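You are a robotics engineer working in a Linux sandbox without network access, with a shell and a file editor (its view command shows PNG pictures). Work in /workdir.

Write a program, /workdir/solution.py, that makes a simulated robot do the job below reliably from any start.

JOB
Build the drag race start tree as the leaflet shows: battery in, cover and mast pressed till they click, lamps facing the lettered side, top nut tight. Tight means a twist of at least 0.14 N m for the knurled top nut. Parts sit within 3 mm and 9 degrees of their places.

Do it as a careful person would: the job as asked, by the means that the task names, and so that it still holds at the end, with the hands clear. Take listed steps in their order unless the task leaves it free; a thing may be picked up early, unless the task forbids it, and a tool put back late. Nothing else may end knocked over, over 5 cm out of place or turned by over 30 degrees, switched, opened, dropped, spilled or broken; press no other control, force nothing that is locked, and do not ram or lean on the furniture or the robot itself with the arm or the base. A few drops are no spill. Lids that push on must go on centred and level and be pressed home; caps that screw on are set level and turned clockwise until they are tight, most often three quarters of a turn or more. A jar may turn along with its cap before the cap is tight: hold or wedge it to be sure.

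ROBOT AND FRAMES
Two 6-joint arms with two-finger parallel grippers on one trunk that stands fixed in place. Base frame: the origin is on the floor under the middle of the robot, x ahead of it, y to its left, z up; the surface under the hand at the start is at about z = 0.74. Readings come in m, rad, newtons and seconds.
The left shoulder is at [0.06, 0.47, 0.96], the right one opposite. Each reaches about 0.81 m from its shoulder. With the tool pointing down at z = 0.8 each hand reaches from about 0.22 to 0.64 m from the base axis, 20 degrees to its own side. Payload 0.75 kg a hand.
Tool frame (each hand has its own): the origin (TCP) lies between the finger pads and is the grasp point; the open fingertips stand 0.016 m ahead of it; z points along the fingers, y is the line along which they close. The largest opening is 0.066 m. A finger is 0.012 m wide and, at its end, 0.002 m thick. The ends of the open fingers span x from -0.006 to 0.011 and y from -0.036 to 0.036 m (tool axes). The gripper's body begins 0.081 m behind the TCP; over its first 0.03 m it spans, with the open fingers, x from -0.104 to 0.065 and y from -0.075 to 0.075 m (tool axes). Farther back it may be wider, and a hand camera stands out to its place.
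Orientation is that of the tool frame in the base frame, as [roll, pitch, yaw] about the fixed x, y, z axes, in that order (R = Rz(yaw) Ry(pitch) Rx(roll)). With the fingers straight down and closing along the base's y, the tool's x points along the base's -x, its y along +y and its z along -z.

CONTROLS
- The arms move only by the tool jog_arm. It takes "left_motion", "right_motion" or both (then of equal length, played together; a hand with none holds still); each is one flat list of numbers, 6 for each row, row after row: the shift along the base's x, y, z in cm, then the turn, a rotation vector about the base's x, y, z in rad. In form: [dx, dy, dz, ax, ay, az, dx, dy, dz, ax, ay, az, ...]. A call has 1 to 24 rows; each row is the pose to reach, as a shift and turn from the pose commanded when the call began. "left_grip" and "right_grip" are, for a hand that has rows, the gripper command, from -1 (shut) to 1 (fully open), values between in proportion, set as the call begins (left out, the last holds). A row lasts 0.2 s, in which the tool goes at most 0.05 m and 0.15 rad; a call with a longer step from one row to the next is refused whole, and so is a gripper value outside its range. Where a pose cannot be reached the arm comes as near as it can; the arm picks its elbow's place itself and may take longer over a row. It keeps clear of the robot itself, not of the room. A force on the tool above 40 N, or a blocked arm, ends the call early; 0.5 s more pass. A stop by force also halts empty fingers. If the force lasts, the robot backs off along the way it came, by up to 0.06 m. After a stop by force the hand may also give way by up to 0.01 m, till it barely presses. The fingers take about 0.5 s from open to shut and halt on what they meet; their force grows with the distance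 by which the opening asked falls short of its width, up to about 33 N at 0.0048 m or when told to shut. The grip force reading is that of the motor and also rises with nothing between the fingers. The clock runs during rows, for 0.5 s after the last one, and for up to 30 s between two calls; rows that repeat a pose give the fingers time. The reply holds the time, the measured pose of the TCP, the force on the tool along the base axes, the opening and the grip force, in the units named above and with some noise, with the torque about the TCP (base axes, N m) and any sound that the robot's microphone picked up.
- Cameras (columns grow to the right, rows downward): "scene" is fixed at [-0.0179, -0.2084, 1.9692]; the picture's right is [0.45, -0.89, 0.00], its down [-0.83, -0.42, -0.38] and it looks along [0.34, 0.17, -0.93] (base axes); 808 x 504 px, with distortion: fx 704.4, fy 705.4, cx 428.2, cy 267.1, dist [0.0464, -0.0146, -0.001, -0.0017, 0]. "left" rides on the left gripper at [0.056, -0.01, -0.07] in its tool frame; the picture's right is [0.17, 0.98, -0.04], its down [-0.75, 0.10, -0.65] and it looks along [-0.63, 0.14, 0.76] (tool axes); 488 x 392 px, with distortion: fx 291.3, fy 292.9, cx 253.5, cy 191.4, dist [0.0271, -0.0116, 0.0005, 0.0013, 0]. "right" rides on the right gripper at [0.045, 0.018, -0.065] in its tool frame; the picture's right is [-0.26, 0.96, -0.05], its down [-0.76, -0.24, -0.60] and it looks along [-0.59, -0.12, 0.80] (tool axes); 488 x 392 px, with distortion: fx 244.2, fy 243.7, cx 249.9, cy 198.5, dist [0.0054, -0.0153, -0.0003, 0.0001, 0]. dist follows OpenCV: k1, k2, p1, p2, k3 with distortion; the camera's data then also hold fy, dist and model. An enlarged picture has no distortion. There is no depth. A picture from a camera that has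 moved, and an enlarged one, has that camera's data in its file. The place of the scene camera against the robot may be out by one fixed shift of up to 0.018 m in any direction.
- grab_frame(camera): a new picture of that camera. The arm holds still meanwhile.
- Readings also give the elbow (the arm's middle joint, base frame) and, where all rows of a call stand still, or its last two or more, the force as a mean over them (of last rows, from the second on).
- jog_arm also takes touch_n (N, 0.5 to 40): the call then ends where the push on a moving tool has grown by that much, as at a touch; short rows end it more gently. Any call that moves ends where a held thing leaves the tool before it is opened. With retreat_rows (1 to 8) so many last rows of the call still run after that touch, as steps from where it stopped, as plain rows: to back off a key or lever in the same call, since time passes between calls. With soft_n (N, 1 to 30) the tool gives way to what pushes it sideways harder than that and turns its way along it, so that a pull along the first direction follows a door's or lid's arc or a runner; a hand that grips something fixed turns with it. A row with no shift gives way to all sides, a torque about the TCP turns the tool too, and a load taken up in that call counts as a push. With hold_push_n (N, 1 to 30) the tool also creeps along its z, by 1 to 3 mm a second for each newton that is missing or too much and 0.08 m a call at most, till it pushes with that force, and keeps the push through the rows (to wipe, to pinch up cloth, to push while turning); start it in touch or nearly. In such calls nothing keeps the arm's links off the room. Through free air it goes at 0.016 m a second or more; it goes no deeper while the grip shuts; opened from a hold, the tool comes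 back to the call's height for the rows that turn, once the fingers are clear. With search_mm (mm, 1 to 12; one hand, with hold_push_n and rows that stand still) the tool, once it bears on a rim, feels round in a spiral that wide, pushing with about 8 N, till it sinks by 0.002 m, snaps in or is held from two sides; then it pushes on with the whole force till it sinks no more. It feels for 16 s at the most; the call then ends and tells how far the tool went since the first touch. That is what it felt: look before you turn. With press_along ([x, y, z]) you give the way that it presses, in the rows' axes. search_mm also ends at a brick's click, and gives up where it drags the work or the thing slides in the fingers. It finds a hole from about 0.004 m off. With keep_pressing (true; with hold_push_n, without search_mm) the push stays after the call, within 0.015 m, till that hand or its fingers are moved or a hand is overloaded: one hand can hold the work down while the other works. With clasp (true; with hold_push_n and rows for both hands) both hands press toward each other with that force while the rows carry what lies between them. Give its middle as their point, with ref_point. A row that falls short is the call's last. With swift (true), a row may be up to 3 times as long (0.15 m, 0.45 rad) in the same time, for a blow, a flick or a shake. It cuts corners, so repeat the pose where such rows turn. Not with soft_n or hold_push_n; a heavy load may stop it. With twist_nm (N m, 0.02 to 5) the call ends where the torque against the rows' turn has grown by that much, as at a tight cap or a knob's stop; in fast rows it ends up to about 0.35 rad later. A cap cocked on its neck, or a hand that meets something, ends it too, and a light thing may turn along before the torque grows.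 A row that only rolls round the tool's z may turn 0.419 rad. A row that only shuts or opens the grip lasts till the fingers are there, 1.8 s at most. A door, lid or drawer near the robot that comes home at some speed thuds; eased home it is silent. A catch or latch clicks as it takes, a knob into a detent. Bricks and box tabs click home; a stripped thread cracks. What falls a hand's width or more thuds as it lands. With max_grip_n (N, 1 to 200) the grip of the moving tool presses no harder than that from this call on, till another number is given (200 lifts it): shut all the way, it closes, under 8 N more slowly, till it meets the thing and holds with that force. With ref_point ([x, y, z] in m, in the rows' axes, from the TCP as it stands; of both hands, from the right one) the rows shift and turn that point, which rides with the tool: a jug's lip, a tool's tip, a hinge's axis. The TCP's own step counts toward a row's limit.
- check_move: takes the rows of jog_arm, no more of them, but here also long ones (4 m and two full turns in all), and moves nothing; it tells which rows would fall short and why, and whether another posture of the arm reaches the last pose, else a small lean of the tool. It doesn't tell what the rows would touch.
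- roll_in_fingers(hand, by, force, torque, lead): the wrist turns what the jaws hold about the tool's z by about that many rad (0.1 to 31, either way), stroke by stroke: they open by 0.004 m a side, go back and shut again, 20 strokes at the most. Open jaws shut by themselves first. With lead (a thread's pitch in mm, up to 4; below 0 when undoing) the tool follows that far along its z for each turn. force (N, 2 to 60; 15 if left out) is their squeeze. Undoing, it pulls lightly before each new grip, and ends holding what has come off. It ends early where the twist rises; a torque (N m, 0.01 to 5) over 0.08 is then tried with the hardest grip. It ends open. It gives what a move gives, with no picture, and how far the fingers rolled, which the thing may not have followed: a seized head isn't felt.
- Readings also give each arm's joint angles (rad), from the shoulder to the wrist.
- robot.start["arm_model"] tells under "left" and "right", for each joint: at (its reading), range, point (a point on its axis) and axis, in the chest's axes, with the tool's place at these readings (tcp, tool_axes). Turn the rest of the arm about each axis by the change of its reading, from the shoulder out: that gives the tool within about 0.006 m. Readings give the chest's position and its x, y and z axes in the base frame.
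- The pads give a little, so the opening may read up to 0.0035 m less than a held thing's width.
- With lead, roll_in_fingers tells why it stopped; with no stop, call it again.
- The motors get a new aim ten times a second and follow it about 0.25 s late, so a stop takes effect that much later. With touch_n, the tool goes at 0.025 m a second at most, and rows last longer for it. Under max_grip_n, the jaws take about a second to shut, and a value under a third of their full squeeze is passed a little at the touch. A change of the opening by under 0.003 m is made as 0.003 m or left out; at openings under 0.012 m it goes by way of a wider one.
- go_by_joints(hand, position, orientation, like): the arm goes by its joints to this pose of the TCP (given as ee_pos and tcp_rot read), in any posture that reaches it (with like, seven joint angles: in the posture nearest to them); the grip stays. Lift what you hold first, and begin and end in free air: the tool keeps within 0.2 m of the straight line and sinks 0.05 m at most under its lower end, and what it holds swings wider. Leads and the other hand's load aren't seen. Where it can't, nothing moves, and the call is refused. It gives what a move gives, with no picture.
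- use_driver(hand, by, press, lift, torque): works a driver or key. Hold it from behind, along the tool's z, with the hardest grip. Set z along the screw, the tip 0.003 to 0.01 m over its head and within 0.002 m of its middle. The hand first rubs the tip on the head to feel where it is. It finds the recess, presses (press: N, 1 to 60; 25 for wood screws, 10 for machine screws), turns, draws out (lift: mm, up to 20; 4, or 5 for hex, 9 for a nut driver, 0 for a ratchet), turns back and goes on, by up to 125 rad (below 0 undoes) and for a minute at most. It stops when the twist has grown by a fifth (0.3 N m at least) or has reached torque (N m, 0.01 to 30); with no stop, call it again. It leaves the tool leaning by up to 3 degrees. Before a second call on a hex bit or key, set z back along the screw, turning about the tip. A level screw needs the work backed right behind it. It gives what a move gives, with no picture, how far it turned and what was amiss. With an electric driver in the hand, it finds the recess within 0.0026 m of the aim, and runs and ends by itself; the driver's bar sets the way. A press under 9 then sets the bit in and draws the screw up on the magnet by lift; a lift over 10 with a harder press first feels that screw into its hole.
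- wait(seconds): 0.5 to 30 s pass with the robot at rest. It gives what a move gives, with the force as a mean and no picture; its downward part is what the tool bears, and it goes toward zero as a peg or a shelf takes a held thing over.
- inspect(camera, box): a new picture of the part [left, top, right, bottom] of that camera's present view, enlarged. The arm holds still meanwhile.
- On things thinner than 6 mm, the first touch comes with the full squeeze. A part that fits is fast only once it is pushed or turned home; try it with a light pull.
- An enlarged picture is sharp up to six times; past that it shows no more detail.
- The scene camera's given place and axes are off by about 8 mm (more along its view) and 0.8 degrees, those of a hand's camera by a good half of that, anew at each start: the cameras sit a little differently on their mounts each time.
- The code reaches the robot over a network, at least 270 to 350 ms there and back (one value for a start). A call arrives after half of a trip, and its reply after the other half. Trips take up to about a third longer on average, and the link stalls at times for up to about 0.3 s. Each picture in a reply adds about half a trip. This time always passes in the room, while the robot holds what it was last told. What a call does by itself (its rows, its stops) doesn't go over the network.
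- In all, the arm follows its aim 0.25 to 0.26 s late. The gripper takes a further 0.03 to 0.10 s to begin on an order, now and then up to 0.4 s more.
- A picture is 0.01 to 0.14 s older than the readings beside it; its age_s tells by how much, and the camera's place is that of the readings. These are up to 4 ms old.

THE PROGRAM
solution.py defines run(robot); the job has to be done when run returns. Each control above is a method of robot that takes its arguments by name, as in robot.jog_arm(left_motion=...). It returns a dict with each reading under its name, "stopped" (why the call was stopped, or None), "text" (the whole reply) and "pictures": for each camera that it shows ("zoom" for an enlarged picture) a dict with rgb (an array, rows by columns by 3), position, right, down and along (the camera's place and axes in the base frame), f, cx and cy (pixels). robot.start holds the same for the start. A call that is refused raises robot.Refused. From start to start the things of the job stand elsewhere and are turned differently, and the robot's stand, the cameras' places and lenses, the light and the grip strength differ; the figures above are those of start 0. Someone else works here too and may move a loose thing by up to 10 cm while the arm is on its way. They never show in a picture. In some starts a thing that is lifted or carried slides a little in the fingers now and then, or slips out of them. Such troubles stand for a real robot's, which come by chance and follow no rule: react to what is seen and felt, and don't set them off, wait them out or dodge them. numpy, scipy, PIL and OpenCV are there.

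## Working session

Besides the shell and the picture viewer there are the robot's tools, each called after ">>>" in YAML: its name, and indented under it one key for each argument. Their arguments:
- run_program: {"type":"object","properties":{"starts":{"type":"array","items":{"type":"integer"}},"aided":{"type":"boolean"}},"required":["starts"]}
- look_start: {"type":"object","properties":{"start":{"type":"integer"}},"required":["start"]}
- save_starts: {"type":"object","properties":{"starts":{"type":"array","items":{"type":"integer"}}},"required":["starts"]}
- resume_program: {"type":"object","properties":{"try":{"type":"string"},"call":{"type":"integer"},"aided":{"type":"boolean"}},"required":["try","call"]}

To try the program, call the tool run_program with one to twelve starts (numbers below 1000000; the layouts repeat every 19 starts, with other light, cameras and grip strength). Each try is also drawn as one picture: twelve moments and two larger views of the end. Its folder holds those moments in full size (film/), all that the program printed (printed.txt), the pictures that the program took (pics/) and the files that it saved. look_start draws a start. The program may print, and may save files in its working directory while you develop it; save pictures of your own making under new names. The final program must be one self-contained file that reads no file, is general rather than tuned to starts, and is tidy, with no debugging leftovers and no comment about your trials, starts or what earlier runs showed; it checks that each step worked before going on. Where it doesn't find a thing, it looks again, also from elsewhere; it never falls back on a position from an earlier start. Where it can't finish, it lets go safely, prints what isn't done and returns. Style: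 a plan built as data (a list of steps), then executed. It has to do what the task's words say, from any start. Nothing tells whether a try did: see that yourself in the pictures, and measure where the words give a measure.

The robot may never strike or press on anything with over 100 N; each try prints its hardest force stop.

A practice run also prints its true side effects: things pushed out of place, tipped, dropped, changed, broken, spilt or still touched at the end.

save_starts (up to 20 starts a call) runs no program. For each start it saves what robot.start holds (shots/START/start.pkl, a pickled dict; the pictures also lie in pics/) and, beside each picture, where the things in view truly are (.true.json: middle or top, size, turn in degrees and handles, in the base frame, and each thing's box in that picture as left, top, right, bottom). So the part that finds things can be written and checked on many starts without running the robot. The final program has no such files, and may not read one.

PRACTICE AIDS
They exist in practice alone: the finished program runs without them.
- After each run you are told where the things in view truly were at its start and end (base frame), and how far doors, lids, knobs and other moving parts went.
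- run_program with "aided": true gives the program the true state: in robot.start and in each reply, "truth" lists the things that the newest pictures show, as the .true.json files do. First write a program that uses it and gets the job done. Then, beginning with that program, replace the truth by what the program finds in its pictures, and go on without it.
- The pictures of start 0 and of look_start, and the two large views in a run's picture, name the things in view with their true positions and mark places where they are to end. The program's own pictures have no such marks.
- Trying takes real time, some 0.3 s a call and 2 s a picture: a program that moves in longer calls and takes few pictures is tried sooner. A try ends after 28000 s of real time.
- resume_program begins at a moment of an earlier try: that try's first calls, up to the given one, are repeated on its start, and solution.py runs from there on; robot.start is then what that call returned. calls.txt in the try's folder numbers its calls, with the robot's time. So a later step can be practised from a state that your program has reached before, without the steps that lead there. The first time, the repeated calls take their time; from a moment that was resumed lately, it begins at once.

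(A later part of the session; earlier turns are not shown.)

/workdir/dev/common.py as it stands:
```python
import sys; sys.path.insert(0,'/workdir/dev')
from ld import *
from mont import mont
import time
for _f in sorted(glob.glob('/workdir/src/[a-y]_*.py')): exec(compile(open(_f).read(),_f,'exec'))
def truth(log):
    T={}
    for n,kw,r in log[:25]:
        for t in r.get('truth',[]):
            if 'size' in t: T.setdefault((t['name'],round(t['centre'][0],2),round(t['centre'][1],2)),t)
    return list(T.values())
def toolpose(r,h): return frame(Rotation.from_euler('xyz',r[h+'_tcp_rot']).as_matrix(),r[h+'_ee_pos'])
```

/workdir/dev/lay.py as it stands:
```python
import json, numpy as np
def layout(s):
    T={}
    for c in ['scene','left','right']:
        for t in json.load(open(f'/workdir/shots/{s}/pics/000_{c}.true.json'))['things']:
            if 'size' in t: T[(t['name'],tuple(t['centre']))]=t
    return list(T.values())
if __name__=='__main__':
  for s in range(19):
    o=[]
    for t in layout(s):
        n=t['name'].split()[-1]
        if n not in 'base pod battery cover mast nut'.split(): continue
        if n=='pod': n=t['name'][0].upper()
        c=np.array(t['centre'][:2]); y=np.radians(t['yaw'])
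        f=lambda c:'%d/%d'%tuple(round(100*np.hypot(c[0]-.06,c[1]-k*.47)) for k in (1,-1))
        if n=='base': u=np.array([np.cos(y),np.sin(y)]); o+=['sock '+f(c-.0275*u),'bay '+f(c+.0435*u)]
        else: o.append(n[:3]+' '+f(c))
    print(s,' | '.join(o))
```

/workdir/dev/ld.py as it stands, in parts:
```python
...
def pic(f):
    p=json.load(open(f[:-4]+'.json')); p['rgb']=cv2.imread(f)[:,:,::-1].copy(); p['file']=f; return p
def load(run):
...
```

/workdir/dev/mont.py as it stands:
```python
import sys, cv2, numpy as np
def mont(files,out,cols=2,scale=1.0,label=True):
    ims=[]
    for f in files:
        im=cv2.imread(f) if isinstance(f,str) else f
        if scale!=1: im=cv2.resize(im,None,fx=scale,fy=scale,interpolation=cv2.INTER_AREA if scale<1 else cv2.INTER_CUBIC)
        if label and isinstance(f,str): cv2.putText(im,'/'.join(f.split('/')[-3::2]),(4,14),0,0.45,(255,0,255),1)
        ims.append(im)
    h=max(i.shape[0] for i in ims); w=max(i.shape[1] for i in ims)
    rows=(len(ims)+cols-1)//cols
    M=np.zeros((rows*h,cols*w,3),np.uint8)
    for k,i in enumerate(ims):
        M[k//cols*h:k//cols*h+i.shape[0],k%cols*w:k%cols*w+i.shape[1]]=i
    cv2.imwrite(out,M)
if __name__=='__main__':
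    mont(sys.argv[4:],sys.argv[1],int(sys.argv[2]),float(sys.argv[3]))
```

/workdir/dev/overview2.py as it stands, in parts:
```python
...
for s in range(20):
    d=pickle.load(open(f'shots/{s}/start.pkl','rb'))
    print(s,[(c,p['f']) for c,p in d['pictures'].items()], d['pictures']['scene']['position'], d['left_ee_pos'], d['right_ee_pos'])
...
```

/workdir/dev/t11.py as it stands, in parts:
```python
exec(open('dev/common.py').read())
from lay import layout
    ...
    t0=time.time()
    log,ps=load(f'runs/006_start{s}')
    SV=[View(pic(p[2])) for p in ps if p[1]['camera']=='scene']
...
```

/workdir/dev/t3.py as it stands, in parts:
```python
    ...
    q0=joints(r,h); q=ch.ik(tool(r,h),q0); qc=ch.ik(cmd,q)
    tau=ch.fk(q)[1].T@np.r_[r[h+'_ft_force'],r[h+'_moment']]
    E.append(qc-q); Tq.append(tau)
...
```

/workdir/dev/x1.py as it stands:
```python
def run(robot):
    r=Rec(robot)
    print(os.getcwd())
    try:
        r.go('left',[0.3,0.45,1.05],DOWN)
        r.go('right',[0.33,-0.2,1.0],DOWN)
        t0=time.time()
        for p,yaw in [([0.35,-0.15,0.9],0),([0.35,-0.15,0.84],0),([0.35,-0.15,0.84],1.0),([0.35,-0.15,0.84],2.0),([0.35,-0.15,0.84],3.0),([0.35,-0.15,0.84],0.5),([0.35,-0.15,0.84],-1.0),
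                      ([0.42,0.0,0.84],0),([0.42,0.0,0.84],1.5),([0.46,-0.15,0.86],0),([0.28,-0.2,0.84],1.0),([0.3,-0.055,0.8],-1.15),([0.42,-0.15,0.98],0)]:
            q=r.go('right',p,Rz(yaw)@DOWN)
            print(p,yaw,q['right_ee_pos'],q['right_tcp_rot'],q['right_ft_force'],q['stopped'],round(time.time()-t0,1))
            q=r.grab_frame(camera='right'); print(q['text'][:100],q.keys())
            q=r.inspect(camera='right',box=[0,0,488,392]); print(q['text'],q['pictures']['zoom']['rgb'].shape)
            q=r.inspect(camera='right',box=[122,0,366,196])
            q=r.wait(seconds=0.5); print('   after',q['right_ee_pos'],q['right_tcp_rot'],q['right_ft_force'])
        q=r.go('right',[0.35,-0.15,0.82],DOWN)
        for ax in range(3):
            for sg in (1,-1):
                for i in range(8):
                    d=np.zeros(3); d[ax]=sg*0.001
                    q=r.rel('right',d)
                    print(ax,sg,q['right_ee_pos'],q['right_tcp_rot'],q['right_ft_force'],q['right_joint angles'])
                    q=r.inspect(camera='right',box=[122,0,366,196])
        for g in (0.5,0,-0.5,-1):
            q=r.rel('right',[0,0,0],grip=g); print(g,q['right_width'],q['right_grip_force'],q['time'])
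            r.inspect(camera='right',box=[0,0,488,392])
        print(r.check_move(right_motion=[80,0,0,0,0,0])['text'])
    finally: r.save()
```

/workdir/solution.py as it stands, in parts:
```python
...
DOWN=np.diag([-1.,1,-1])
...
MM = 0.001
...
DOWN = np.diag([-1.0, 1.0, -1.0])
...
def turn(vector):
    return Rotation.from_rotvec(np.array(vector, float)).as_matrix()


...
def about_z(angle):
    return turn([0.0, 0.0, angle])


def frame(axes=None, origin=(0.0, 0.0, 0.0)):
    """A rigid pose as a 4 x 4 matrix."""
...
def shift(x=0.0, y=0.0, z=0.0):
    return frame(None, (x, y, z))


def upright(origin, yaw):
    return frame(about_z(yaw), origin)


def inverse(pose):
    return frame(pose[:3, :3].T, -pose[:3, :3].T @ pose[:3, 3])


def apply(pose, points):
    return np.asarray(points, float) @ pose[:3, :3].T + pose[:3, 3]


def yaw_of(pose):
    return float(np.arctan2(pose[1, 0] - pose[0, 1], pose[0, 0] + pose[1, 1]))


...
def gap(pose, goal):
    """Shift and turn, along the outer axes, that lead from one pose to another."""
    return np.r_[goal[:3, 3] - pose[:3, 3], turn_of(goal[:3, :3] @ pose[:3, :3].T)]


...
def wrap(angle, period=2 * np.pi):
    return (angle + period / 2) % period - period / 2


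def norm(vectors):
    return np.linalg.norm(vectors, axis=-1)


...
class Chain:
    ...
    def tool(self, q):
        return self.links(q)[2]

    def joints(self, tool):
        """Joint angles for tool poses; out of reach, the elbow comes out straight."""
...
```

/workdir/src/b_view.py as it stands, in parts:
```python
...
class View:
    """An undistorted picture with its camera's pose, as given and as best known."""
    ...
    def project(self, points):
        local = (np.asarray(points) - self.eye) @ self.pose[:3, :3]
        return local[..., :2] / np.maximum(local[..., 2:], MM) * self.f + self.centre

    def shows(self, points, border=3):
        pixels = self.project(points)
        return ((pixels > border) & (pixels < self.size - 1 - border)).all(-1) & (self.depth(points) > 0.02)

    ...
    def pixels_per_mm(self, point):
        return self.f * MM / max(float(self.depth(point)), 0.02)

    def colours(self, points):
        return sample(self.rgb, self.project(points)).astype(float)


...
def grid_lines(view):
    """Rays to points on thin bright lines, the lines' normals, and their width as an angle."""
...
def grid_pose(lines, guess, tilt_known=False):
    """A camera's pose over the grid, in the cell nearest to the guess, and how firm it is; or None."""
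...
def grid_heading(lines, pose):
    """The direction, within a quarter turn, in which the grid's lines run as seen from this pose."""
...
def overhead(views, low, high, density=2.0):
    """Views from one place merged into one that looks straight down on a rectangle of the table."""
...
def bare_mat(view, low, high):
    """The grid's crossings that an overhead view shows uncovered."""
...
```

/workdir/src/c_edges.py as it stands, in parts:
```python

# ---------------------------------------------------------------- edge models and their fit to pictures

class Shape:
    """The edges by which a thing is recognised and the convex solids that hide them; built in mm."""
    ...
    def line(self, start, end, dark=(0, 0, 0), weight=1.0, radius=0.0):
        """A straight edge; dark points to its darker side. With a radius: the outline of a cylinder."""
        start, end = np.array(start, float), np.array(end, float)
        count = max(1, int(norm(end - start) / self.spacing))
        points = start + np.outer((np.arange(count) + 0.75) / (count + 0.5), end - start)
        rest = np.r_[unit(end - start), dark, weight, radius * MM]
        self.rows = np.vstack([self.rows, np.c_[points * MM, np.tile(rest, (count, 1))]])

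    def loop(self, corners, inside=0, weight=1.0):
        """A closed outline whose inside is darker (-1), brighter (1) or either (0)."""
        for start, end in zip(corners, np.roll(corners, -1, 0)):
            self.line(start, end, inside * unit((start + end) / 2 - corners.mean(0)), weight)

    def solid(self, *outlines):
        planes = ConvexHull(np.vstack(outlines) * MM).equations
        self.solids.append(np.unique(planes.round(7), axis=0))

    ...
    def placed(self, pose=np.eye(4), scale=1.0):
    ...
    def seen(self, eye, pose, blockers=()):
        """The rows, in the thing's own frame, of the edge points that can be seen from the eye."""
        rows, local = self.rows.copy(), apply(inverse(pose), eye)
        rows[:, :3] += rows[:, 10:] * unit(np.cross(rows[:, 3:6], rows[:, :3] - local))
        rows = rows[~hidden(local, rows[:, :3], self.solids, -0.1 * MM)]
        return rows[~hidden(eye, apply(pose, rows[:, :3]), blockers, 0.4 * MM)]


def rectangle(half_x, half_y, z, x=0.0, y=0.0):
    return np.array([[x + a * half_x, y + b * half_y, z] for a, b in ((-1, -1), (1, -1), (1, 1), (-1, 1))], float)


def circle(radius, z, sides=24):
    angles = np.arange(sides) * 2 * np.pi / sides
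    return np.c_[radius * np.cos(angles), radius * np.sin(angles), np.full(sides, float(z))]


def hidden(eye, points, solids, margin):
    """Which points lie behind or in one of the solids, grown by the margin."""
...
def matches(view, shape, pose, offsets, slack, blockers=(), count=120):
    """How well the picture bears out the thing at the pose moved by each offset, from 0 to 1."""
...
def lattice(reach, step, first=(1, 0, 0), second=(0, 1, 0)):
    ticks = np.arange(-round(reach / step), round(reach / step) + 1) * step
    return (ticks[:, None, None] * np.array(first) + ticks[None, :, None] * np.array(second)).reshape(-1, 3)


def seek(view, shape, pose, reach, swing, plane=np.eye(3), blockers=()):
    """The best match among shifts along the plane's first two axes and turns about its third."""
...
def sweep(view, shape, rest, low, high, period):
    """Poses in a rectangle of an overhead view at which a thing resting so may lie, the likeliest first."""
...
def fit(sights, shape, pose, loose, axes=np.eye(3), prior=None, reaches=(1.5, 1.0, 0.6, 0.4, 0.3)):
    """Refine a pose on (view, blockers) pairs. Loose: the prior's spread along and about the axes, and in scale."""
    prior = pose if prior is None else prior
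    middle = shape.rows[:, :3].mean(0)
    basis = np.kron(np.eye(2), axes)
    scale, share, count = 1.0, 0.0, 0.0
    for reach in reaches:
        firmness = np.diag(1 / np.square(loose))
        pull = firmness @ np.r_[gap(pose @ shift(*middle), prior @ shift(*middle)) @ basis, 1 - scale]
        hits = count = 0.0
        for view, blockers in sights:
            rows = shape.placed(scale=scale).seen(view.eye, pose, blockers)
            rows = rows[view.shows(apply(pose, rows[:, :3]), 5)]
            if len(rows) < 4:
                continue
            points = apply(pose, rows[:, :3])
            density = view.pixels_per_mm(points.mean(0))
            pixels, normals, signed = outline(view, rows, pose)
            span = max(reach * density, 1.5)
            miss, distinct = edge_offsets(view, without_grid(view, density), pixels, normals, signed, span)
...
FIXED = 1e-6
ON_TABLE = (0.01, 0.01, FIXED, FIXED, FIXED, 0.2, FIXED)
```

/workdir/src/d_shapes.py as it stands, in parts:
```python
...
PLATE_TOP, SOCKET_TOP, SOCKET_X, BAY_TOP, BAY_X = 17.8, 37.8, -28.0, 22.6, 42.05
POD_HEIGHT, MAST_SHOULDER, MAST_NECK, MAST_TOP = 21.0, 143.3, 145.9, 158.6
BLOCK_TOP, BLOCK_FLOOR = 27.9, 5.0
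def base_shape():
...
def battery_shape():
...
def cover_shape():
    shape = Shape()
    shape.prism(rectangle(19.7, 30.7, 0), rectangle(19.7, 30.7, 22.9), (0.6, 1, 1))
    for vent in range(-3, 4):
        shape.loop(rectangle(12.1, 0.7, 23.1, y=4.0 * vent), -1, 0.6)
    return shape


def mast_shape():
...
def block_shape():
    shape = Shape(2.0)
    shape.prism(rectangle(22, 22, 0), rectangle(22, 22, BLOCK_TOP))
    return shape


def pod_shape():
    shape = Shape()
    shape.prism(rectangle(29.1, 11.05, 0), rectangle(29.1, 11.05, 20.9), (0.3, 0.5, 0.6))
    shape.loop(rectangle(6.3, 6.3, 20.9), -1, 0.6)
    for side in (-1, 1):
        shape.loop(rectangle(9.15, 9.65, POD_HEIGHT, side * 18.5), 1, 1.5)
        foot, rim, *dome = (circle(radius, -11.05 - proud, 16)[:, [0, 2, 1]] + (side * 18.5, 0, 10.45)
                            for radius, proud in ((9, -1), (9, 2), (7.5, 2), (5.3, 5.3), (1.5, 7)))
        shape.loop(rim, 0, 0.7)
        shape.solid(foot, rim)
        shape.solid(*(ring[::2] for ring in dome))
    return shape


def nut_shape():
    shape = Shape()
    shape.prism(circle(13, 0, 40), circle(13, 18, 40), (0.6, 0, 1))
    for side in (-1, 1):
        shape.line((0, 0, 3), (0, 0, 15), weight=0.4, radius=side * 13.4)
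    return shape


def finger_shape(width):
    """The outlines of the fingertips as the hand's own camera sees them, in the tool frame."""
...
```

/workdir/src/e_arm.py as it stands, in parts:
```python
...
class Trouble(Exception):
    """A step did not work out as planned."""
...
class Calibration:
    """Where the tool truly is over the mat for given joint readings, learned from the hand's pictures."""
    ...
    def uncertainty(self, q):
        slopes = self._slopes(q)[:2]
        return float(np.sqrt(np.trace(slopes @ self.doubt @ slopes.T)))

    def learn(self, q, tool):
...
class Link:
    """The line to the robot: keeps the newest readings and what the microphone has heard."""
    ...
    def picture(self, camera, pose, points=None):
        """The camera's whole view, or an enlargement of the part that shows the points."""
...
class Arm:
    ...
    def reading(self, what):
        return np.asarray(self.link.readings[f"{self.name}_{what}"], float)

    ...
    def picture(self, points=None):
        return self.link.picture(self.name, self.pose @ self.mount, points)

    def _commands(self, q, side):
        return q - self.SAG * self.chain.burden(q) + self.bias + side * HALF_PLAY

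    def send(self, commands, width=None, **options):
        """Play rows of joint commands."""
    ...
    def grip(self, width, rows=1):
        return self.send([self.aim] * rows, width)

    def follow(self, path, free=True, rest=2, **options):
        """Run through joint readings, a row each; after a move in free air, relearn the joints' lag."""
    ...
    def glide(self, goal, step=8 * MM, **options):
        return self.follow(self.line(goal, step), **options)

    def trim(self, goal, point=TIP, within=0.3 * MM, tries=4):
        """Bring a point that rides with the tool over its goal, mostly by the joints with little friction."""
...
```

```bash
cd /workdir && python3 - <<'E'
s=open('src/d_shapes.py').read()
s=s.replace('''        foot, rim, *dome = (circle(radius, -11.05 - proud, 16)[:, [0, 2, 1]] + (side * 18.5, 0, 10.45)
                            for radius, proud in ((9, -1), (9, 2), (7.5, 2), (5.3, 5.3), (1.5, 7)))
        shape.loop(rim, 0, 0.7)
        shape.solid(foot, rim)
        shape.solid(*(ring[::2] for ring in dome))
''','''        foot, rim, *dome = (circle(radius, -11.05 - proud, 16)[:, [0, 2, 1]] + (side * 18.5, 0, 10.45)
                            for radius, proud in ((9, -1), (9, 2), (7.2, 2), (5, 5), (1.5, 6.6)))
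        shape.loop(rim, 0, 1)
        shape.solid(foot, rim)
        shape.solid(*(ring[::2] for ring in dome))
        centre = np.array([side * 18.5, -9.95, 10.45])
        for way in circle(0.01, 0, 32):
            shape.line(centre, centre + way, radius=8.1)
''')
s+='''

def finger_solids(width):
    """The fingers at full length, as they hide things from a camera."""
    shape = Shape()
    for side in (-1, 1):
        shape.solid(*(rectangle(half_x, half_y, z, x, side * (width / MM / 2 + y))
                      for half_x, half_y, z, x, y in ((5, 0.6, 15.5, 3.5, 0.5), (26, 14, -55, 0, 19))))
    return shape


def hand_spheres(width):
    """Centres and radii of spheres that cover the fingers, the gripper's body, its camera and the wrist."""
    spheres = []
    for z, half, radius in ((14.5, 5, 1.5), (10, 6.5, 2), (4, 8, 3), (-4, 10.5, 4.5), (-14, 13.5, 6.5),
                            (-27, 17, 9), (-43, 22, 11), (-62, 25, 14)):
        for side, across in product((-1, 1), (-1, 0, 1)):
            spheres.append((2.5 + 0.05 * z + across * (half - radius), side * (width / MM / 2 + radius + 0.05 * (14.5 - z)), z, radius))
    spheres += [(x, y, -96, 19) for x in (-12, 5, 22) for y in np.linspace(-62, 62, 8)]
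    spheres += [(x, y, -124, 30) for x in (-45, -65, -85) for y in (-6, 6)]
    spheres += [(52, y, z, 20) for y in (-12, 12) for z in (-74, -96)]
    spheres += [(0, 0, z, 40) for z in (-125, -150, -175, -200)]
    return np.array(spheres) * MM


@dataclass(frozen=True, eq=False)
class Kind:
    """What is known of one sort of part; lengths in mm."""
    shape: Shape
    boxes: tuple            # (low, high) corners of the boxes that cover it
    period: float           # the turn about z after which it is the same again
    grips: tuple = ()       # (direction of closing about z, width, point for the fingertips, cost)
    paint: tuple = ()       # points on its coloured surfaces


QUARTER = np.pi / 2
BASE = Kind(base_shape(), (((-70, -40, 0), (70, 40, PLATE_TOP)), ((-42, -14, 0), (-14, 14, SOCKET_TOP)),
                           ((26, -27, 0), (58, 27, BAY_TOP))), 4 * QUARTER,
            ((0, 28.1, (SOCKET_X, 0, 25), 0), (QUARTER, 28.1, (SOCKET_X + 2, 0, 25), 0.5)),
            tuple(product((-55, 0, 15), (-28, 0, 28), (PLATE_TOP,))))
BATTERY = Kind(battery_shape(), (((-13.3, -24.3, 0), (13.3, 24.3, 17.4)),), 4 * QUARTER,
               ((0, 26.6, (0, 0, 9.5), 0), (QUARTER, 48.6, (0, 0, 9.5), 3)),
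               tuple(product((-10, 10), (-7, 0, 20), (0, 17.4))) + tuple(product((-13.3, 13.3), (-5, 8, 20), (9,))))
COVER = Kind(cover_shape(), (((-19.7, -30.7, 0), (19.7, 30.7, 23)),), 2 * QUARTER, ((0, 39.4, (0, 0, 11.5), 0),))
MAST = Kind(mast_shape(), (((-6, -6, 0), (6, 6, MAST_TOP)),), QUARTER,
            tuple((way, 12, (0, 0, z), cost) for way in (0, QUARTER) for z, cost in ((95, 0), (125, 1))))
BLOCK = Kind(block_shape(), (((-22, -22, 0), (22, 22, BLOCK_TOP)),), QUARTER)
POD = Kind(pod_shape(), (((-29.1, -11.05, 0), (29.1, 11.05, POD_HEIGHT)), ((-27, -18, 2), (-10, 0, 19)),
                         ((10, -18, 2), (27, 0, 19))), 4 * QUARTER,
           ((QUARTER, 22.1, (0, 0, 11), 0), (0, 58.2, (0, 0, 11), 1.5)),
           tuple(product((-23, -14, 14, 23), (-5, 5), (POD_HEIGHT,))) + tuple(product((-21, -16, 16, 21), (-16,), (6, 15))))
NUT = Kind(nut_shape(), (((-13.5, -13.5, 0), (13.5, 13.5, 20)),), 0.01,
           tuple((way, 27, (0, 0, 9), 0) for way in np.arange(6) * np.pi / 6),
           tuple(product((-7, 7), (-7, 7), (0, 19))))

TINTS = {"red": (0.81, -0.48, -0.33), "green": (-0.49, 0.81, -0.32), "amber": (0.61, 0.17, -0.78),
         "blue": (-0.6, -0.18, 0.78), "white": (0, 0, 0)}
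'''
s=s.replace("circle(13, 0, 40), circle(13, 18, 40)","circle(13.3, 0, 40), circle(13.2, 17.5, 40)")
open('src/d_shapes.py','w').write(s)
E
cat > src/f_bench.py <<'E'

# ---------------------------------------------------------------- the bench: what lies where
# The world frame is the mat's: z up from its surface, x along its grid and away from the robot.

TABLE_GUESS = 0.74
WORK_AREA = np.array(list(product(np.linspace(0.2, 0.65, 16), np.linspace(-0.46, 0.44, 31), (0.02,))))
MAT_RIM = 22 * MM               # from the outermost crossings of the grid to the mat's edge
LEAFLET_LEAN = np.radians(22)


class Part:
    """One thing of the kit. Its seat is its place on the base, in mm."""

    def __init__(self, name, kind, tint=None, seat=(0, 0, 0)):
        self.name, self.kind, self.tint, self.nominal_seat = name, kind, tint, np.array(seat) * MM
        self.pose = None
        self.seated = False
        self.resize(1.0)

    def resize(self, scale):
        self.scale = scale
        self.shape = self.kind.shape.placed(scale=scale)
        self.boxes = np.array(self.kind.boxes) * MM * scale
        self.seat = shift(*self.nominal_seat * scale)
        self.corners = np.array(list(product(*zip(self.boxes[:, 0].min(0), self.boxes[:, 1].max(0)))))
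        self.middle = self.boxes[0].mean(0)

    @property
    def place(self):
        return apply(self.pose, self.middle)

    def rests(self):
        """The poses in which it can lie on the table with its middle over the origin; upright first."""
        turns = [(0, 0, 0), (QUARTER, 0, 0), (-QUARTER, 0, 0), (np.pi, 0, 0), (0, QUARTER, 0), (0, -QUARTER, 0)]
        return [self.lying(turn(vector), (0, 0)) for vector in turns]

    def lying(self, axes, spot):
        return frame(axes, np.r_[spot - (axes @ self.middle)[:2], -(self.corners @ axes[2]).min()])


def tint_at(view, part, pose, blockers=()):
    """The colour of a part's paint against the mat's grey, as a vector that grows with saturation."""
    points = np.array(part.kind.paint).reshape(-1, 3) * MM * part.scale
    points = apply(pose, points[~hidden(apply(inverse(pose), view.eye), points, part.shape.solids, -0.2 * MM)])
    points = points[view.shows(points) & ~hidden(view.eye, points, blockers, MM)]
    if not len(points):
        return np.zeros(3)
    tints = np.log((view.colours(points) + 20) / (view.cache["grey"] + 20))
    tints -= tints.mean(1, keepdims=True)
    return tints[np.argsort(norm(tints))[len(tints) // 2:]].mean(0)


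def tint_match(tint, name):
    """Above zero where a measured tint is the named colour."""
    along = tint @ TINTS[name]
    return 0.12 - norm(tint) if name == "white" else along - 2 * norm(tint - along * np.array(TINTS[name])) - 0.04


def merit(found):
    return found.count * (found.share - 0.35)


class Bench:
    """Finds the mat and the parts on it, and keeps track of them."""

    def __init__(self, link, arms, parts):
        self.link, self.arms = link, arms
        self.base, self.block = Part("base", BASE, "amber"), Part("mast holder", BLOCK)
        self.parts = [self.base, self.block, *parts]
        self.mast = next(part for part in parts if part.kind is MAST)
        self.held = None
        self.sized = False
        self.bare = np.zeros((0, 3))
        self.scene_given = View(link.start["pictures"]["scene"]).given
        self._set_stand(shift(z=-TABLE_GUESS))

    def _set_stand(self, stand):
        self.stand, self.scene = stand, stand @ self.scene_given
        for arm in self.arms:
            arm.calibration.stand = stand

    def standing(self, *but):
        return [part for part in self.parts if part.pose is not None and part is not self.held and part not in but]

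    def tree(self):
        return [part for part in self.parts if part.seated or part is self.base]

    def put_base(self, pose):
        for part in self.tree():
            part.pose = pose @ part.seat

    def solids(self, *but):
        return [solid for part in self.standing(*but) for solid in part.shape.placed(part.pose).solids]

    # ---- the scene camera

    def _scene_views(self, points):
        """The scene camera's whole view and enlarged tiles that cover the points."""
        whole = self.link.picture("scene", self.scene)
        pixels = whole.project(points[whole.shows(points)])
        size = whole.size * np.clip(whole.pixels_per_mm(points.mean(0)) / 2.2, 1 / 6, 1) / 1.15
        counts = np.ceil(np.ptp(pixels, axis=0) / size / 1.08).astype(int)
        views = [whole]
        for corner in product(*map(np.linspace, pixels.min(0), pixels.max(0) - size, counts)):
            if ((pixels >= corner) & (pixels <= corner + size)).all(1).sum() > 2:
                rays = whole.rays(np.array([corner, corner + size]))
                views.append(self.link.picture("scene", self.scene, apply(self.scene, rays)))
        return views

    def find_mat(self):
        """Lay the world frame on the mat's grid; gives an overhead view of the mat."""
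        views = self._scene_views(WORK_AREA)
        lines = [np.concatenate(part) for part in zip(*map(grid_lines, views[1:]))]
        found = grid_pose(lines, upright((0, 0, 0), -grid_heading(lines, self.scene)) @ self.scene)
        if found is None:
            raise Trouble("the mat is not to be seen")
        stand, middle = found[0] @ inverse(self.scene_given), np.array([0.4, 0, TABLE_GUESS])
        self._set_stand(upright(apply(stand, middle), yaw_of(stand)) @ shift(*-middle))
        self.scene = found[0]
        for view in views:
            view.pose = self.scene
        area = (0.05, -0.6), (0.8, 0.65)
        self.bare = bare_mat(overhead(views, *area), *area)
        self.low, self.high = self.bare.min(0)[:2] - MAT_RIM, self.bare.max(0)[:2] + MAT_RIM
        return self.overview(views)

    @property
    def area(self):
        """The part of the table on which things are looked for."""
        return self.low - (0.02, 0.11), self.high + (0.0, 0.01)

    def overview(self, views=None):
        low, high = self.area[0] - 0.06, self.area[1] + 0.12
        if views is None:
            views = self._scene_views(np.array(list(product(*np.linspace(*self.area, 12).T, (0.0, 0.08)))))
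        view = overhead(views, low, high)
        view.cache["grey"] = np.median(view.colours(self.bare[views[0].shows(self.bare)]), 0)
        return view

    # ---- finding parts in an overhead view

    def _candidates(self, view, part, rests, wanted):
        """Fits of a part at the likeliest free places, the best first."""
        taken = [other.place for other in self.standing(part) if other is not self.block or part is not self.mast]
        blockers = self.solids(part)
        loose = ON_TABLE if self.sized else ON_TABLE[:6] + (0.05,)
        found = []
        for rest in rests:
            period = part.kind.period if abs(rest[2, 2]) > 0.5 else 2 * np.pi
            tried = []
            for pose in sweep(view, part.shape, rest, *self.area, period):
                place = apply(pose, part.middle)
                if all(norm(place - other) > 0.018 for other in taken + tried):
                    tried.append(place)
                    for flip in np.arange(0, period - 0.001, np.pi):
                        start = upright(place, flip) @ shift(*-place) @ pose
                        found.append(fit([(view, blockers)], part.shape, start, loose, reaches=(3, 2, 1.5, 1, 0.7, 0.5)))
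                if len(tried) > wanted + 3:
                    break
        if part.tint and part.kind is not POD:
            found = [one for one in found if tint_at(view, part, one.pose) @ TINTS[part.tint] > 0.12]
        best = []
        for one in sorted(found, key=merit, reverse=True):
            place = apply(one.pose, part.middle)
            if one.share > 0.5 and one.count > 20 and all(norm(place - apply(other.pose, part.middle)) > 0.02 for other in best):
                best.append(one)
        return best

    def find(self, view, parts, any_face=False):
        """Look for the parts that have no pose yet."""
        for kind in (POD, BASE, COVER, BLOCK, BATTERY, NUT, MAST):
            wanted = [part for part in parts if part.kind is kind and part.pose is None]
            if not wanted:
                continue
            if kind is MAST and self._mast_in_holder(view):
                continue
            rests = wanted[0].rests()
            rests = rests[1:2] if kind is MAST else rests if any_face and kind not in (BASE, BLOCK) else rests[:1]
            found = self._candidates(view, wanted[0], rests, len(wanted))
            if kind is POD and found:
                self._sort_pods(view, wanted, found)
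            elif found and kind is BASE:
                self.put_base(found[0].pose)
            elif found:
                wanted[0].pose = found[0].pose

    def _sort_pods(self, view, pods, found):
        if not self.sized:
            self.sized = True
            for part in self.parts:
                part.resize(float(np.median([one.scale for one in found[:3]])))
            found = self._candidates(view, pods[0], pods[0].rests()[:1], len(pods))
        found = found[:len(pods)]
        scores = np.array([[tint_match(tint_at(view, pod, one.pose), pod.tint) for one in found] for pod in pods])
        for pod, one in zip(*linear_sum_assignment(scores, maximize=True)):
            if scores[pod, one] > -0.2:
                pods[pod].pose = found[one].pose

    def _mast_in_holder(self, view):
        if self.block.pose is not None:
            pose = self.block.pose @ shift(z=BLOCK_FLOOR * MM * self.block.scale)
            found = fit([(view, self.solids())], self.mast.shape, pose, (MM, MM, FIXED, 0.01, 0.01, 0.02, FIXED))
            if found.share > 0.35:
                self.mast.pose = pose
        return self.mast.pose is not None

    # ---- the hand cameras

    def calibrate_camera(self, arm):
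        """Find how the camera sits on the hand from the fingertips in its pictures."""
        sights = []
        for width in (36 * MM, FULL_WIDTH):
            arm.grip(width, rows=2)
            view = arm.picture(apply(arm.pose, rectangle(22, width / MM / 2 + 18, 5) * MM))
            view.pose = arm.mount
            sights.append((view, finger_shape(arm.width)))
        axes = arm.mount[:3, :3].T
        offsets = np.vstack([lattice(15 * MM, MM, *axes[:2]) + axes[2] * depth for depth in np.linspace(-18, 18, 13) * MM])
        scores = sum(matches(view, shape, np.eye(4), offsets, 1.0, count=60) for view, shape in sights)
        found = fit([(view, ()) for view, _ in sights], [shape for _, shape in sights], shift(*offsets[scores.argmax()]),
                    CAMERA_SLACK, prior=np.eye(4))
        if found.share > 0.5:
            arm.mount, arm.mount_known = inverse(found.pose) @ arm.mount, True

    def look(self, arm):
        """A picture of the hand's camera, placed by the mat's grid; the arm's calibration learns from it."""
        if not arm.mount_known and self.held is None:
            self.calibrate_camera(arm)
        view = arm.picture()
        found = grid_pose(grid_lines(view), view.pose)
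        if found is not None:
            expected, view.pose = view.pose, found[0]
            doubt = arm.calibration.uncertainty(arm.q) + 2.5 * MM
            cells = lattice(min(2.5 * doubt, 0.06), GRID)
            things = sum((part.shape.placed(part.pose) for part in self.standing()), Shape())
            scores = matches(view, things, np.eye(4), cells, 1.2, self.in_hand_solids(arm), 300)
            scores -= 0.02 * (norm((view.eye - cells - expected[:3, 3])[:, :2]) / doubt) ** 2
            view.pose = shift(*-cells[scores.argmax()]) @ view.pose
            surprise = gap(expected, view.pose)
            if abs(surprise[2]) < 3 * doubt and norm(surprise[3:]) < 15 * doubt:
                arm.calibration.learn(arm.q, view.pose @ inverse(arm.mount))
            else:
                view.pose = expected
        grey = self.bare[view.shows(self.bare)]
        view.cache["grey"] = np.median(view.colours(grey) if len(grey) else view.rgb.reshape(-1, 3), 0)
        return view

    def in_hand_solids(self, arm, *but):
        shape = finger_solids(arm.width)
        if self.held is not None and self.held not in but:
            shape += self.held.shape.placed(arm.load)
        return shape.placed(arm.pose).solids

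    def sights(self, arm, views, *but):
        blockers = self.in_hand_solids(arm, *but) + self.solids(*but)
        return [(view, blockers) for view in views]
E
python3 - <<'E'
s=open('/workdir/src/c_edges.py').read()
s=s.replace('''    """Refine a pose on (view, blockers) pairs. Loose: the prior's spread along and about the axes, and in scale."""
    prior = pose if prior is None else prior
    middle = shape.rows[:, :3].mean(0)
''','''    """Refine a pose on (view, blockers) pairs, with one shape for all or a list of one for each.

    Loose is the prior's spread along the axes, about them, and in scale.
    """
    prior = pose if prior is None else prior
    shapes = shape if isinstance(shape, list) else [shape] * len(sights)
    middle = shapes[0].rows[:, :3].mean(0)
''').replace("for view, blockers in sights:\n            rows = shape.placed","for (view, blockers), shape in zip(sights, shapes):\n            rows = shape.placed")
open('/workdir/src/c_edges.py','w').write(s)
E
cat > dev/hooks.py <<'E'

# ---------------- dev hooks (not in the final program)
import pickle as _pk, time as _time, os as _os
np.set_printoptions(precision=2,suppress=True,linewidth=170)
class _Rec:
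    def __init__(s,robot):
        s.robot=robot; s.log=[]; s.start=robot.start; s.Refused=robot.Refused; s.add('start',{},robot.start); s.truth={}
    def add(s,name,kw,r):
        q={k:v for k,v in r.items() if k!='pictures'}
        q['pictures']={c:{k:v for k,v in p.items() if k!='rgb'} for c,p in r.get('pictures',{}).items()}
        s.log.append((name,kw,q))
    def __getattr__(s,name):
        def f(**kw):
            r=getattr(s.robot,name)(**kw); s.add(name,kw,r)
            if name!='inspect':
                ex=[l for l in r['text'].split('\n') if not l.startswith(('time:','left_','right_','chest ','left joints allow','right joints allow'))]
                if ex or r['stopped']: print(f'   [{len(s.log)-1}] {name}:',r['stopped'],'|',' / '.join(ex)[:400])
            return r
        return f
_R=[None]; _DBG={}
def N(): return len(_R[0].log)-1
def say(*a): print(f'[{N()}]',*a)
def mmr(g): return np.round(np.r_[g[:3]*1000,np.degrees(g[3:])],2)
def draw(view,items,name):
    im=view.rgb[:,:,::-1].copy()
    for sh,pose,bl in items:
        pts=apply(pose,sh.seen(view.eye,pose,bl)[:,:3]); pts=pts[view.shows(pts)]
        for p in view.project(pts): cv2.circle(im,tuple(np.round(p*16).astype(int).tolist()),11,(255,0,255),-1,cv2.LINE_AA,4)
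    cv2.imwrite(f'dbg_{N():04d}_{name}.jpg',im,[cv2.IMWRITE_JPEG_QUALITY,92])
_learn=Calibration.learn
def _learn2(self,q,tool):
    say('  learn surprise',mmr(gap(self.tool(q),tool)),'unc %.1f'%(self.uncertainty(q)*1000))
    _DBG.setdefault('learn',[]).append((N(),self.chain.shoulder[1]>0,q,tool,self.stand)); _learn(self,q,tool)
Calibration.learn=_learn2
_run=run
def run(robot):
    _R[0]=_Rec(robot); t0=_time.time()
    try: _run(_R[0])
    finally:
        say('END real %.0f s cpu %.0f s'%(_time.time()-t0,_time.process_time()),'pics',sum(n=='inspect' for n,_,_ in _R[0].log))
        _pk.dump(_R[0].log,open('log.pkl','wb')); _pk.dump(_DBG,open('dbg.pkl','wb'))
E
cat > dev/x5.py <<'E'

def mkparts():
    P=[Part('battery',BATTERY,'blue',(BAY_X,0,PLATE_TOP)),Part('cover',COVER,None,(BAY_X,0,PLATE_TOP)),Part('mast',MAST,None,(SOCKET_X,0,PLATE_TOP))]
    P+=[Part(f'{c}{i}',POD,c,(SOCKET_X,0,SOCKET_TOP+i*POD_HEIGHT)) for i,c in enumerate('red green amber amber amber white'.split())]
    return P+[Part('nut',NUT,'amber',(SOCKET_X,0,SOCKET_TOP+6*POD_HEIGHT))]
def grasp_of(part,g,flip):
    way,w,pt,_=part.kind.grips[g]
    return frame(about_z(way-QUARTER+flip*np.pi)@DOWN,np.array(pt)*MM*part.scale)@shift(*-TIP)@shift(z=MM)
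def goto(arm,goal,high=0.23):
    here=arm.pose
    if norm(gap(here,goal)[:2])>0.03:
        a=shift(z=max(0,high-here[2,3]))@here; b=shift(z=max(0,high-goal[2,3]))@goal
        p1=arm.line(a,0.02); p3=arm.line(goal,0.02,b)
        arm.follow(np.vstack([p1,arm.arc(p1[-1],arm.calibration.joints(b)),p3]))
    else: arm.glide(goal)
def refit(bench,arm,part,views,reach=0.008):
    S=bench.sights(arm,views,part); O=seek(views[0],part.shape,part.pose,reach,0.05,blockers=S[0][1])
    f=fit(S,part.shape,O,ON_TABLE); say('refit',part.name,'%.2f'%f.share,mmr(gap(part.pose,f.pose))); part.pose=f.pose
    if part is bench.base: bench.put_base(f.pose)
    return S[0][1]
def inhand(bench,arm,part,views):
    S=bench.sights(arm,views,part); T=arm.pose; O=T@arm.load
    O2=seek(views[0],part.shape,O,0.003,0.05,T[:3,[2,0,1]],S[0][1])
    f=fit(S,part.shape,O2,(3*MM,0.5*MM,2*MM,0.02,0.05,0.02,FIXED),T[:3,:3],prior=O)
    say('inhand',part.name,'%.2f'%f.share,mmr(gap(arm.load,inverse(T)@f.pose))); arm.load=inverse(T)@f.pose; part.pose=f.pose
    return S[0][1]
def pick(bench,arm,part,goal=None,g=0):
    cost=lambda G:max(abs(arm.calibration.joints(P@G)[5]) for P in (part.pose,part.pose if goal is None else goal))
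    G=min((grasp_of(part,g,f) for f in (0,1)),key=cost)
    goto(arm,shift(z=0.05)@part.pose@G)
    v=bench.look(arm); bl=refit(bench,arm,part,[v]); draw(v,[(part.shape,part.pose,bl)],'pre')
    arm.glide(shift(z=0.02)@part.pose@G,width=min(FULL_WIDTH,part.kind.grips[g][1]*MM+0.016)); arm.trim(shift(z=0.02)@part.pose@G,within=0.7*MM)
    arm.glide(part.pose@G,0.004); say('down',mmr(gap(arm.pose,part.pose@G))); arm.trim(part.pose@G,within=0.5*MM); say('trim',mmr(gap(arm.pose,part.pose@G)))
    arm.grip(0,rows=3); say('gripped',arm.width*1000,arm.reading('grip_force'),mmr(gap(arm.pose,part.pose@G)))
    arm.load=inverse(arm.pose)@part.pose; bench.held=part
    arm.glide(shift(z=0.05)@arm.pose); say('lifted',arm.width*1000)
    v=bench.look(arm); z=arm.picture(apply(arm.pose@arm.load,part.corners)); bl=inhand(bench,arm,part,[v,z]); draw(z,[(part.shape,part.pose,bl)],'held')
def check(bench,arm,part,h,focus=None):
    v=bench.look(arm); goal=bench.base.pose@part.seat
    z=arm.picture(np.vstack([apply(arm.pose@arm.load,part.corners),apply(shift(z=h)@goal,part.corners*1.2)]) if focus is None else apply(goal,focus))
    b1=inhand(bench,arm,part,[v,z]); b2=refit(bench,arm,bench.base,[v,z],0.003)
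    draw(z,[(part.shape,part.pose,b1),(bench.base.shape,bench.base.pose,b2)],'check')
    say('OFFSET',part.name,mmr(gap(bench.base.pose@part.seat,part.pose)))
def tgt(bench,arm,part,h): return shift(z=h)@bench.base.pose@part.seat@inverse(arm.load)
def put(bench,arm,part,hs,push,focus=None,end=0.0):
    goto(arm,tgt(bench,arm,part,hs[0]))
    for h in hs:
        arm.glide(tgt(bench,arm,part,h),0.003); say('at',h,mmr(gap(arm.pose,tgt(bench,arm,part,h))))
        arm.trim(tgt(bench,arm,part,h),arm.load[:3,3],0.2*MM); say('trimmed',mmr(gap(arm.pose@arm.load,tgt(bench,arm,part,h)@arm.load)))
        check(bench,arm,part,h,focus)
    arm.trim(tgt(bench,arm,part,h),arm.load[:3,3],0.2*MM)
    last=arm.pose
    for d in push:
        T=tgt(bench,arm,part,d); arm.send([arm._commands(q,arm.side) for q in arm.line(T,0.003,last)]+[arm._commands(arm.calibration.joints(T),arm.side)]*2); last=T
        say('push',d,'is',mmr(gap(bench.base.pose@part.seat,arm.pose@arm.load)),'F',arm.reading('ft_force'),'w %.1f'%(arm.width*1000))
    check(bench,arm,part,end,focus)
    arm.send([arm._commands(arm.q,0*arm.side)]*2); arm.side*=0
    arm.grip(min(FULL_WIDTH,arm.width+0.014),2); bench.held=None
    arm.glide(shift(z=0.11 if part.kind in (MAST,POD) else 0.04)@arm.pose)
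    part.seated=True; part.pose=bench.base.pose@part.seat
    v=bench.look(arm); z=arm.picture(apply(part.pose,part.corners*1.2)); draw(z,[(part.shape,part.pose,bench.sights(arm,[z],part)[0][1])],'after')
def setup(robot):
    link=Link(robot); arms=[Arm(link,'left'),Arm(link,'right')]; P=mkparts(); bench=Bench(link,arms,P)
    for arm,sg in zip(arms,(1,-1)): arm.follow(arm.arc(arm.q,arm.chain.joints(frame(about_z(sg*1.4)@DOWN,[0.1,sg*0.75,1.03]))))
    view=bench.find_mat(); bench.find(view,bench.parts)
    for p in bench.parts: say(p.name,p.scale,None if p.pose is None else (p.place*1000,round(np.degrees(yaw_of(inverse(bench.stand)@p.pose))),tint_at(view,p,p.pose)))
    arm=arms[1]
    for xy,yaw in (((0.36,-0.2),0.7),((0.42,-0.15),1.7),((0.36,-0.25),-0.5)):
        goto(arm,bench.stand@frame(about_z(yaw)@DOWN,[*xy,0.98])); m=arm.mount; bench.look(arm); say('mount',arm.mount_known,mmr(gap(m,arm.mount)))
    return bench,arm,{p.name:p for p in bench.parts}
E
cat > dev/x6.py <<'E'
def run(robot):
    bench,arm,P=setup(robot)
    b=P['base']; goal=upright(b.place*[1,1,0]+[-0.005,0.06,0],yaw_of(b.pose)+0.0)
    pick(bench,arm,b,goal); goto(arm,shift(z=0.02)@goal@inverse(arm.load),0.1); arm.glide(shift(z=-0.002)@goal@inverse(arm.load),0.003,free=False)
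    arm.grip(0.045,2); bench.held=None; b.pose=goal; arm.glide(shift(z=0.06)@arm.pose); refit(bench,arm,b,[bench.look(arm)],0.012)
    p=P['battery']; pick(bench,arm,p,b.pose@p.seat); put(bench,arm,p,(0.025,0.008),(0.003,0,-0.003))
    p=P['cover']; pick(bench,arm,p,b.pose@p.seat); put(bench,arm,p,(0.025,0.008),(0.003,0,-0.004,-0.01,-0.016,-0.022,-0.028))
    p=P['mast']; k=round(wrap(yaw_of(b.pose)-yaw_of(p.pose))/QUARTER); p.pose=p.pose@upright((0,0,0),k*QUARTER)
    pick(bench,arm,p,b.pose@p.seat); put(bench,arm,p,(0.04,0.023),(0.018,0.012,0.005,0,-0.005,-0.012,-0.02,-0.028),np.vstack([rectangle(18,18,10),rectangle(18,18,45)])*MM)
    p=P['green1']; p.seat=P['red0'].seat; pick(bench,arm,p,b.pose@p.seat); put(bench,arm,p,(0.165,0.145),(0.13,0.12,0.11,0.08,0.04),end=0.04)
E
cat > dev/build.sh <<'E'
#!/bin/bash
# build.sh [extra files...] : concatenate sources, extras, and dev hooks
cd /workdir; cat src/[a-y]_*.py "$@" dev/hooks.py > solution.py; python3 -c "import ast;ast.parse(open('solution.py').read())"
E
chmod +x dev/build.sh; dev/build.sh dev/x5.py dev/x6.py; python3 -c "import solution"
cat > dev/t12.py <<'E'
exec(open('dev/common.py').read()); exec(open('dev/x5.py').read())
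from lay import layout
class Fake: pass
for s in map(int,sys.argv[1:]):
    t0=time.time()
    log,ps=load(f'runs/006_start{s}'); r=Fake(); r.start=pickle.load(open(f'shots/{s}/start.pkl','rb'))
    link=Link(r); arms=[Arm(link,'left'),Arm(link,'right')]; bench=Bench(link,arms,mkparts())
    def sv(points):
        V=[View(pic(p[2])) for p in ps if p[1]['camera']=='scene']
        for v in V: v.pose=bench.scene
        return V
    bench._scene_views=sv
    oc=bench._candidates; L={}
    def oc2(v,p,*a):
        b=oc(v,p,*a); L[p.name]=' '.join('%.2f'%x.share for x in b); return b
    bench._candidates=oc2
    view=bench.find_mat(); bench.find(view,bench.parts); o=[]
    for p in bench.parts:
        n=p.name.rstrip('012345'); T=[t for t in layout(s)+truth(log) if t['name'].endswith(n) or t['name'].startswith(n+' lamp')]
        if p.pose is None: o.append(p.name+' MISSING'); continue
        if not T: continue
        Q=inverse(bench.stand)@p.pose; t=min(T,key=lambda t:norm(t['centre'][:2]-Q[:2,3])); e=np.degrees(wrap(yaw_of(Q)-np.radians(t['yaw']),p.kind.period))
        if norm(t['centre'][:2]-Q[:2,3])>0.04 or abs(e)>4: o.append(f'{p.name} WRONG {e:.0f}')
    print(s,'%.3f %.0fs'%(bench.base.scale,time.time()-t0),o,L)
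    print('    ',[(p.name,tint_at(view,p,p.pose).round(2).tolist()) for p in bench.parts if p.tint and p.pose is not None and p.name[-1] not in '34'])
E
python3 dev/t12.py 0 1 2 3 4 5 6 7 8 9 10 11
```

```text
0 1.010 14s [] {'red0': '0.96 0.94 0.93 0.85 0.89 0.88', 'base': '0.90 0.57', 'cover': '0.90', 'mast holder': '0.97 0.75 0.59 0.56', 'battery': '0.87', 'nut': '0.79 0.64'}
     [('base', [0.28, 0.14, -0.42]), ('battery', [-0.23, -0.04, 0.27]), ('red0', [0.82, -0.47, -0.35]), ('green1', [-0.4, 0.58, -0.17]), ('amber2', [0.46, 0.25, -0.71]), ('white5', [0.02, 0.01, -0.03]), ('nut', [0.54, 0.3, -0.84])]
1 1.001 14s [] {'red0': '0.93 0.92 0.93 0.90 0.91 0.91', 'base': '0.90 0.54', 'cover': '0.85', 'mast holder': '0.95 0.79 0.56', 'battery': '0.86', 'nut': '0.77'}
     [('base', [0.31, 0.25, -0.55]), ('battery', [-0.26, -0.02, 0.27]), ('red0', [0.74, -0.48, -0.26]), ('green1', [-0.43, 0.58, -0.15]), ('amber2', [0.47, 0.18, -0.65]), ('white5', [0.0, -0.0, -0.0]), ('nut', [0.54, 0.21, -0.75])]
2 0.931 13s [] {'red0': '0.95 0.90 0.90 0.86 0.84 0.83', 'base': '0.77', 'cover': '0.87', 'mast holder': '0.94 0.56', 'battery': '0.76', 'nut': '0.81 0.54'}
     [('base', [0.45, 0.33, -0.78]), ('battery', [-0.34, -0.14, 0.48]), ('red0', [1.1, -0.68, -0.43]), ('green1', [-0.73, 0.94, -0.21]), ('amber2', [0.69, 0.3, -0.99]), ('white5', [0.02, 0.0, -0.03]), ('nut', [0.57, 0.26, -0.82])]
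3 1.001 14s [] {'red0': '0.95 0.95 0.92 0.89 0.90 0.86', 'base': '0.91 0.56', 'cover': '0.86', 'mast holder': '0.90 0.62 0.52', 'battery': '0.89', 'nut': '0.72'}
     [('base', [0.28, 0.18, -0.45]), ('battery', [-0.31, -0.08, 0.38]), ('red0', [0.75, -0.39, -0.36]), ('green1', [-0.35, 0.54, -0.2]), ('amber2', [0.53, 0.23, -0.76]), ('white5', [0.02, 0.0, -0.02]), ('nut', [0.43, 0.11, -0.54])]
4 1.046 15s [] {'red0': '0.91 0.88 0.86 0.82 0.87 0.79', 'base': '0.85', 'cover': '0.95', 'mast holder': '0.93', 'battery': '0.90', 'nut': '0.74 0.54'}
     [('base', [0.2, 0.11, -0.32]), ('battery', [-0.15, -0.05, 0.2]), ('red0', [0.77, -0.5, -0.27]), ('green1', [-0.36, 0.63, -0.27]), ('amber2', [0.5, 0.21, -0.7]), ('white5', [0.02, 0.01, -0.03]), ('nut', [0.42, 0.18, -0.6])]
5 1.011 15s [] {'red0': '0.95 0.93 0.91 0.89 0.89 0.74', 'base': '0.94', 'cover': '0.96', 'mast holder': '0.90', 'battery': '0.91', 'nut': '0.77'}
     [('base', [0.27, 0.14, -0.4]), ('battery', [-0.34, -0.08, 0.42]), ('red0', [0.79, -0.3, -0.49]), ('green1', [-0.43, 0.53, -0.1]), ('amber2', [0.61, 0.26, -0.88]), ('white5', [0.04, 0.01, -0.05]), ('nut', [0.69, 0.44, -1.12])]
6 0.932 16s ['base MISSING', 'mast holder MISSING', 'cover MISSING', 'mast MISSING', 'nut MISSING'] {'red0': '0.90 0.87 0.83 0.91 0.86 0.82', 'base': '', 'cover': '', 'mast holder': '', 'battery': '0.91', 'nut': '', 'mast': ''}
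     [('battery', [-0.29, -0.11, 0.4]), ('red0', [1.11, -0.19, -0.93]), ('green1', [-0.74, 0.7, 0.04]), ('amber2', [0.28, 0.23, -0.51]), ('white5', [0.08, 0.03, -0.11])]
7 0.992 14s [] {'red0': '0.93 0.90 0.90 0.94 0.88 0.85', 'base': '0.87', 'cover': '0.87', 'mast holder': '0.90', 'battery': '0.64', 'nut': '0.86'}
     [('base', [0.23, 0.13, -0.36]), ('battery', [-0.29, -0.06, 0.35]), ('red0', [0.72, -0.15, -0.57]), ('green1', [-0.2, 0.28, -0.08]), ('amber2', [0.65, 0.27, -0.93]), ('white5', [0.03, 0.02, -0.04]), ('nut', [0.61, 0.21, -0.82])]
8 0.972 15s [] {'red0': '0.96 0.91 0.91 0.90 0.83 0.84', 'base': '0.79 0.51', 'cover': '0.93', 'mast holder': '0.96', 'battery': '0.89', 'nut': '0.91'}
     [('base', [0.42, 0.25, -0.67]), ('battery', [-0.24, -0.07, 0.31]), ('red0', [0.88, -0.56, -0.33]), ('green1', [-0.5, 0.73, -0.22]), ('amber2', [0.74, 0.44, -1.18]), ('white5', [0.02, 0.01, -0.03]), ('nut', [0.69, 0.38, -1.08])]
9 0.993 14s ['red0 WRONG -180'] {'red0': '0.94 0.92 0.92 0.93 0.86 0.76', 'base': '0.79', 'cover': '0.90', 'mast holder': '0.91 0.56', 'battery': '0.89', 'nut': '0.81 0.54 0.55'}
     [('base', [0.41, 0.3, -0.71]), ('battery', [-0.26, -0.08, 0.33]), ('red0', [0.07, -0.03, -0.04]), ('green1', [-0.52, 0.76, -0.24]), ('amber2', [0.47, 0.24, -0.71]), ('white5', [0.02, 0.01, -0.02]), ('nut', [0.56, 0.29, -0.85])]
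10 1.042 15s [] {'red0': '0.93 0.89 0.89 0.91 0.87 0.85', 'base': '0.79', 'cover': '0.89', 'mast holder': '0.95', 'battery': '0.77', 'nut': '0.82 0.62 0.54'}
     [('base', [0.45, 0.29, -0.74]), ('battery', [-0.37, -0.06, 0.42]), ('red0', [0.77, -0.4, -0.38]), ('green1', [-0.62, 0.72, -0.1]), ('amber2', [0.65, 0.36, -1.01]), ('white5', [-0.01, -0.0, 0.01]), ('nut', [0.58, 0.31, -0.89])]
11 1.047 14s [] {'red0': '0.94 0.94 0.92 0.94 0.90 0.91', 'base': '0.71 0.57', 'cover': '0.83', 'mast holder': '0.82 0.65 0.55 0.56', 'battery': '0.84', 'nut': '0.93 0.53'}
     [('base', [0.3, 0.24, -0.54]), ('battery', [-0.28, -0.02, 0.3]), ('red0', [0.8, -0.19, -0.61]), ('green1', [-0.53, 0.55, -0.02]), ('amber2', [0.52, 0.32, -0.85]), ('white5', [0.01, -0.0, -0.01]), ('nut', [0.69, 0.48, -1.16])]
```

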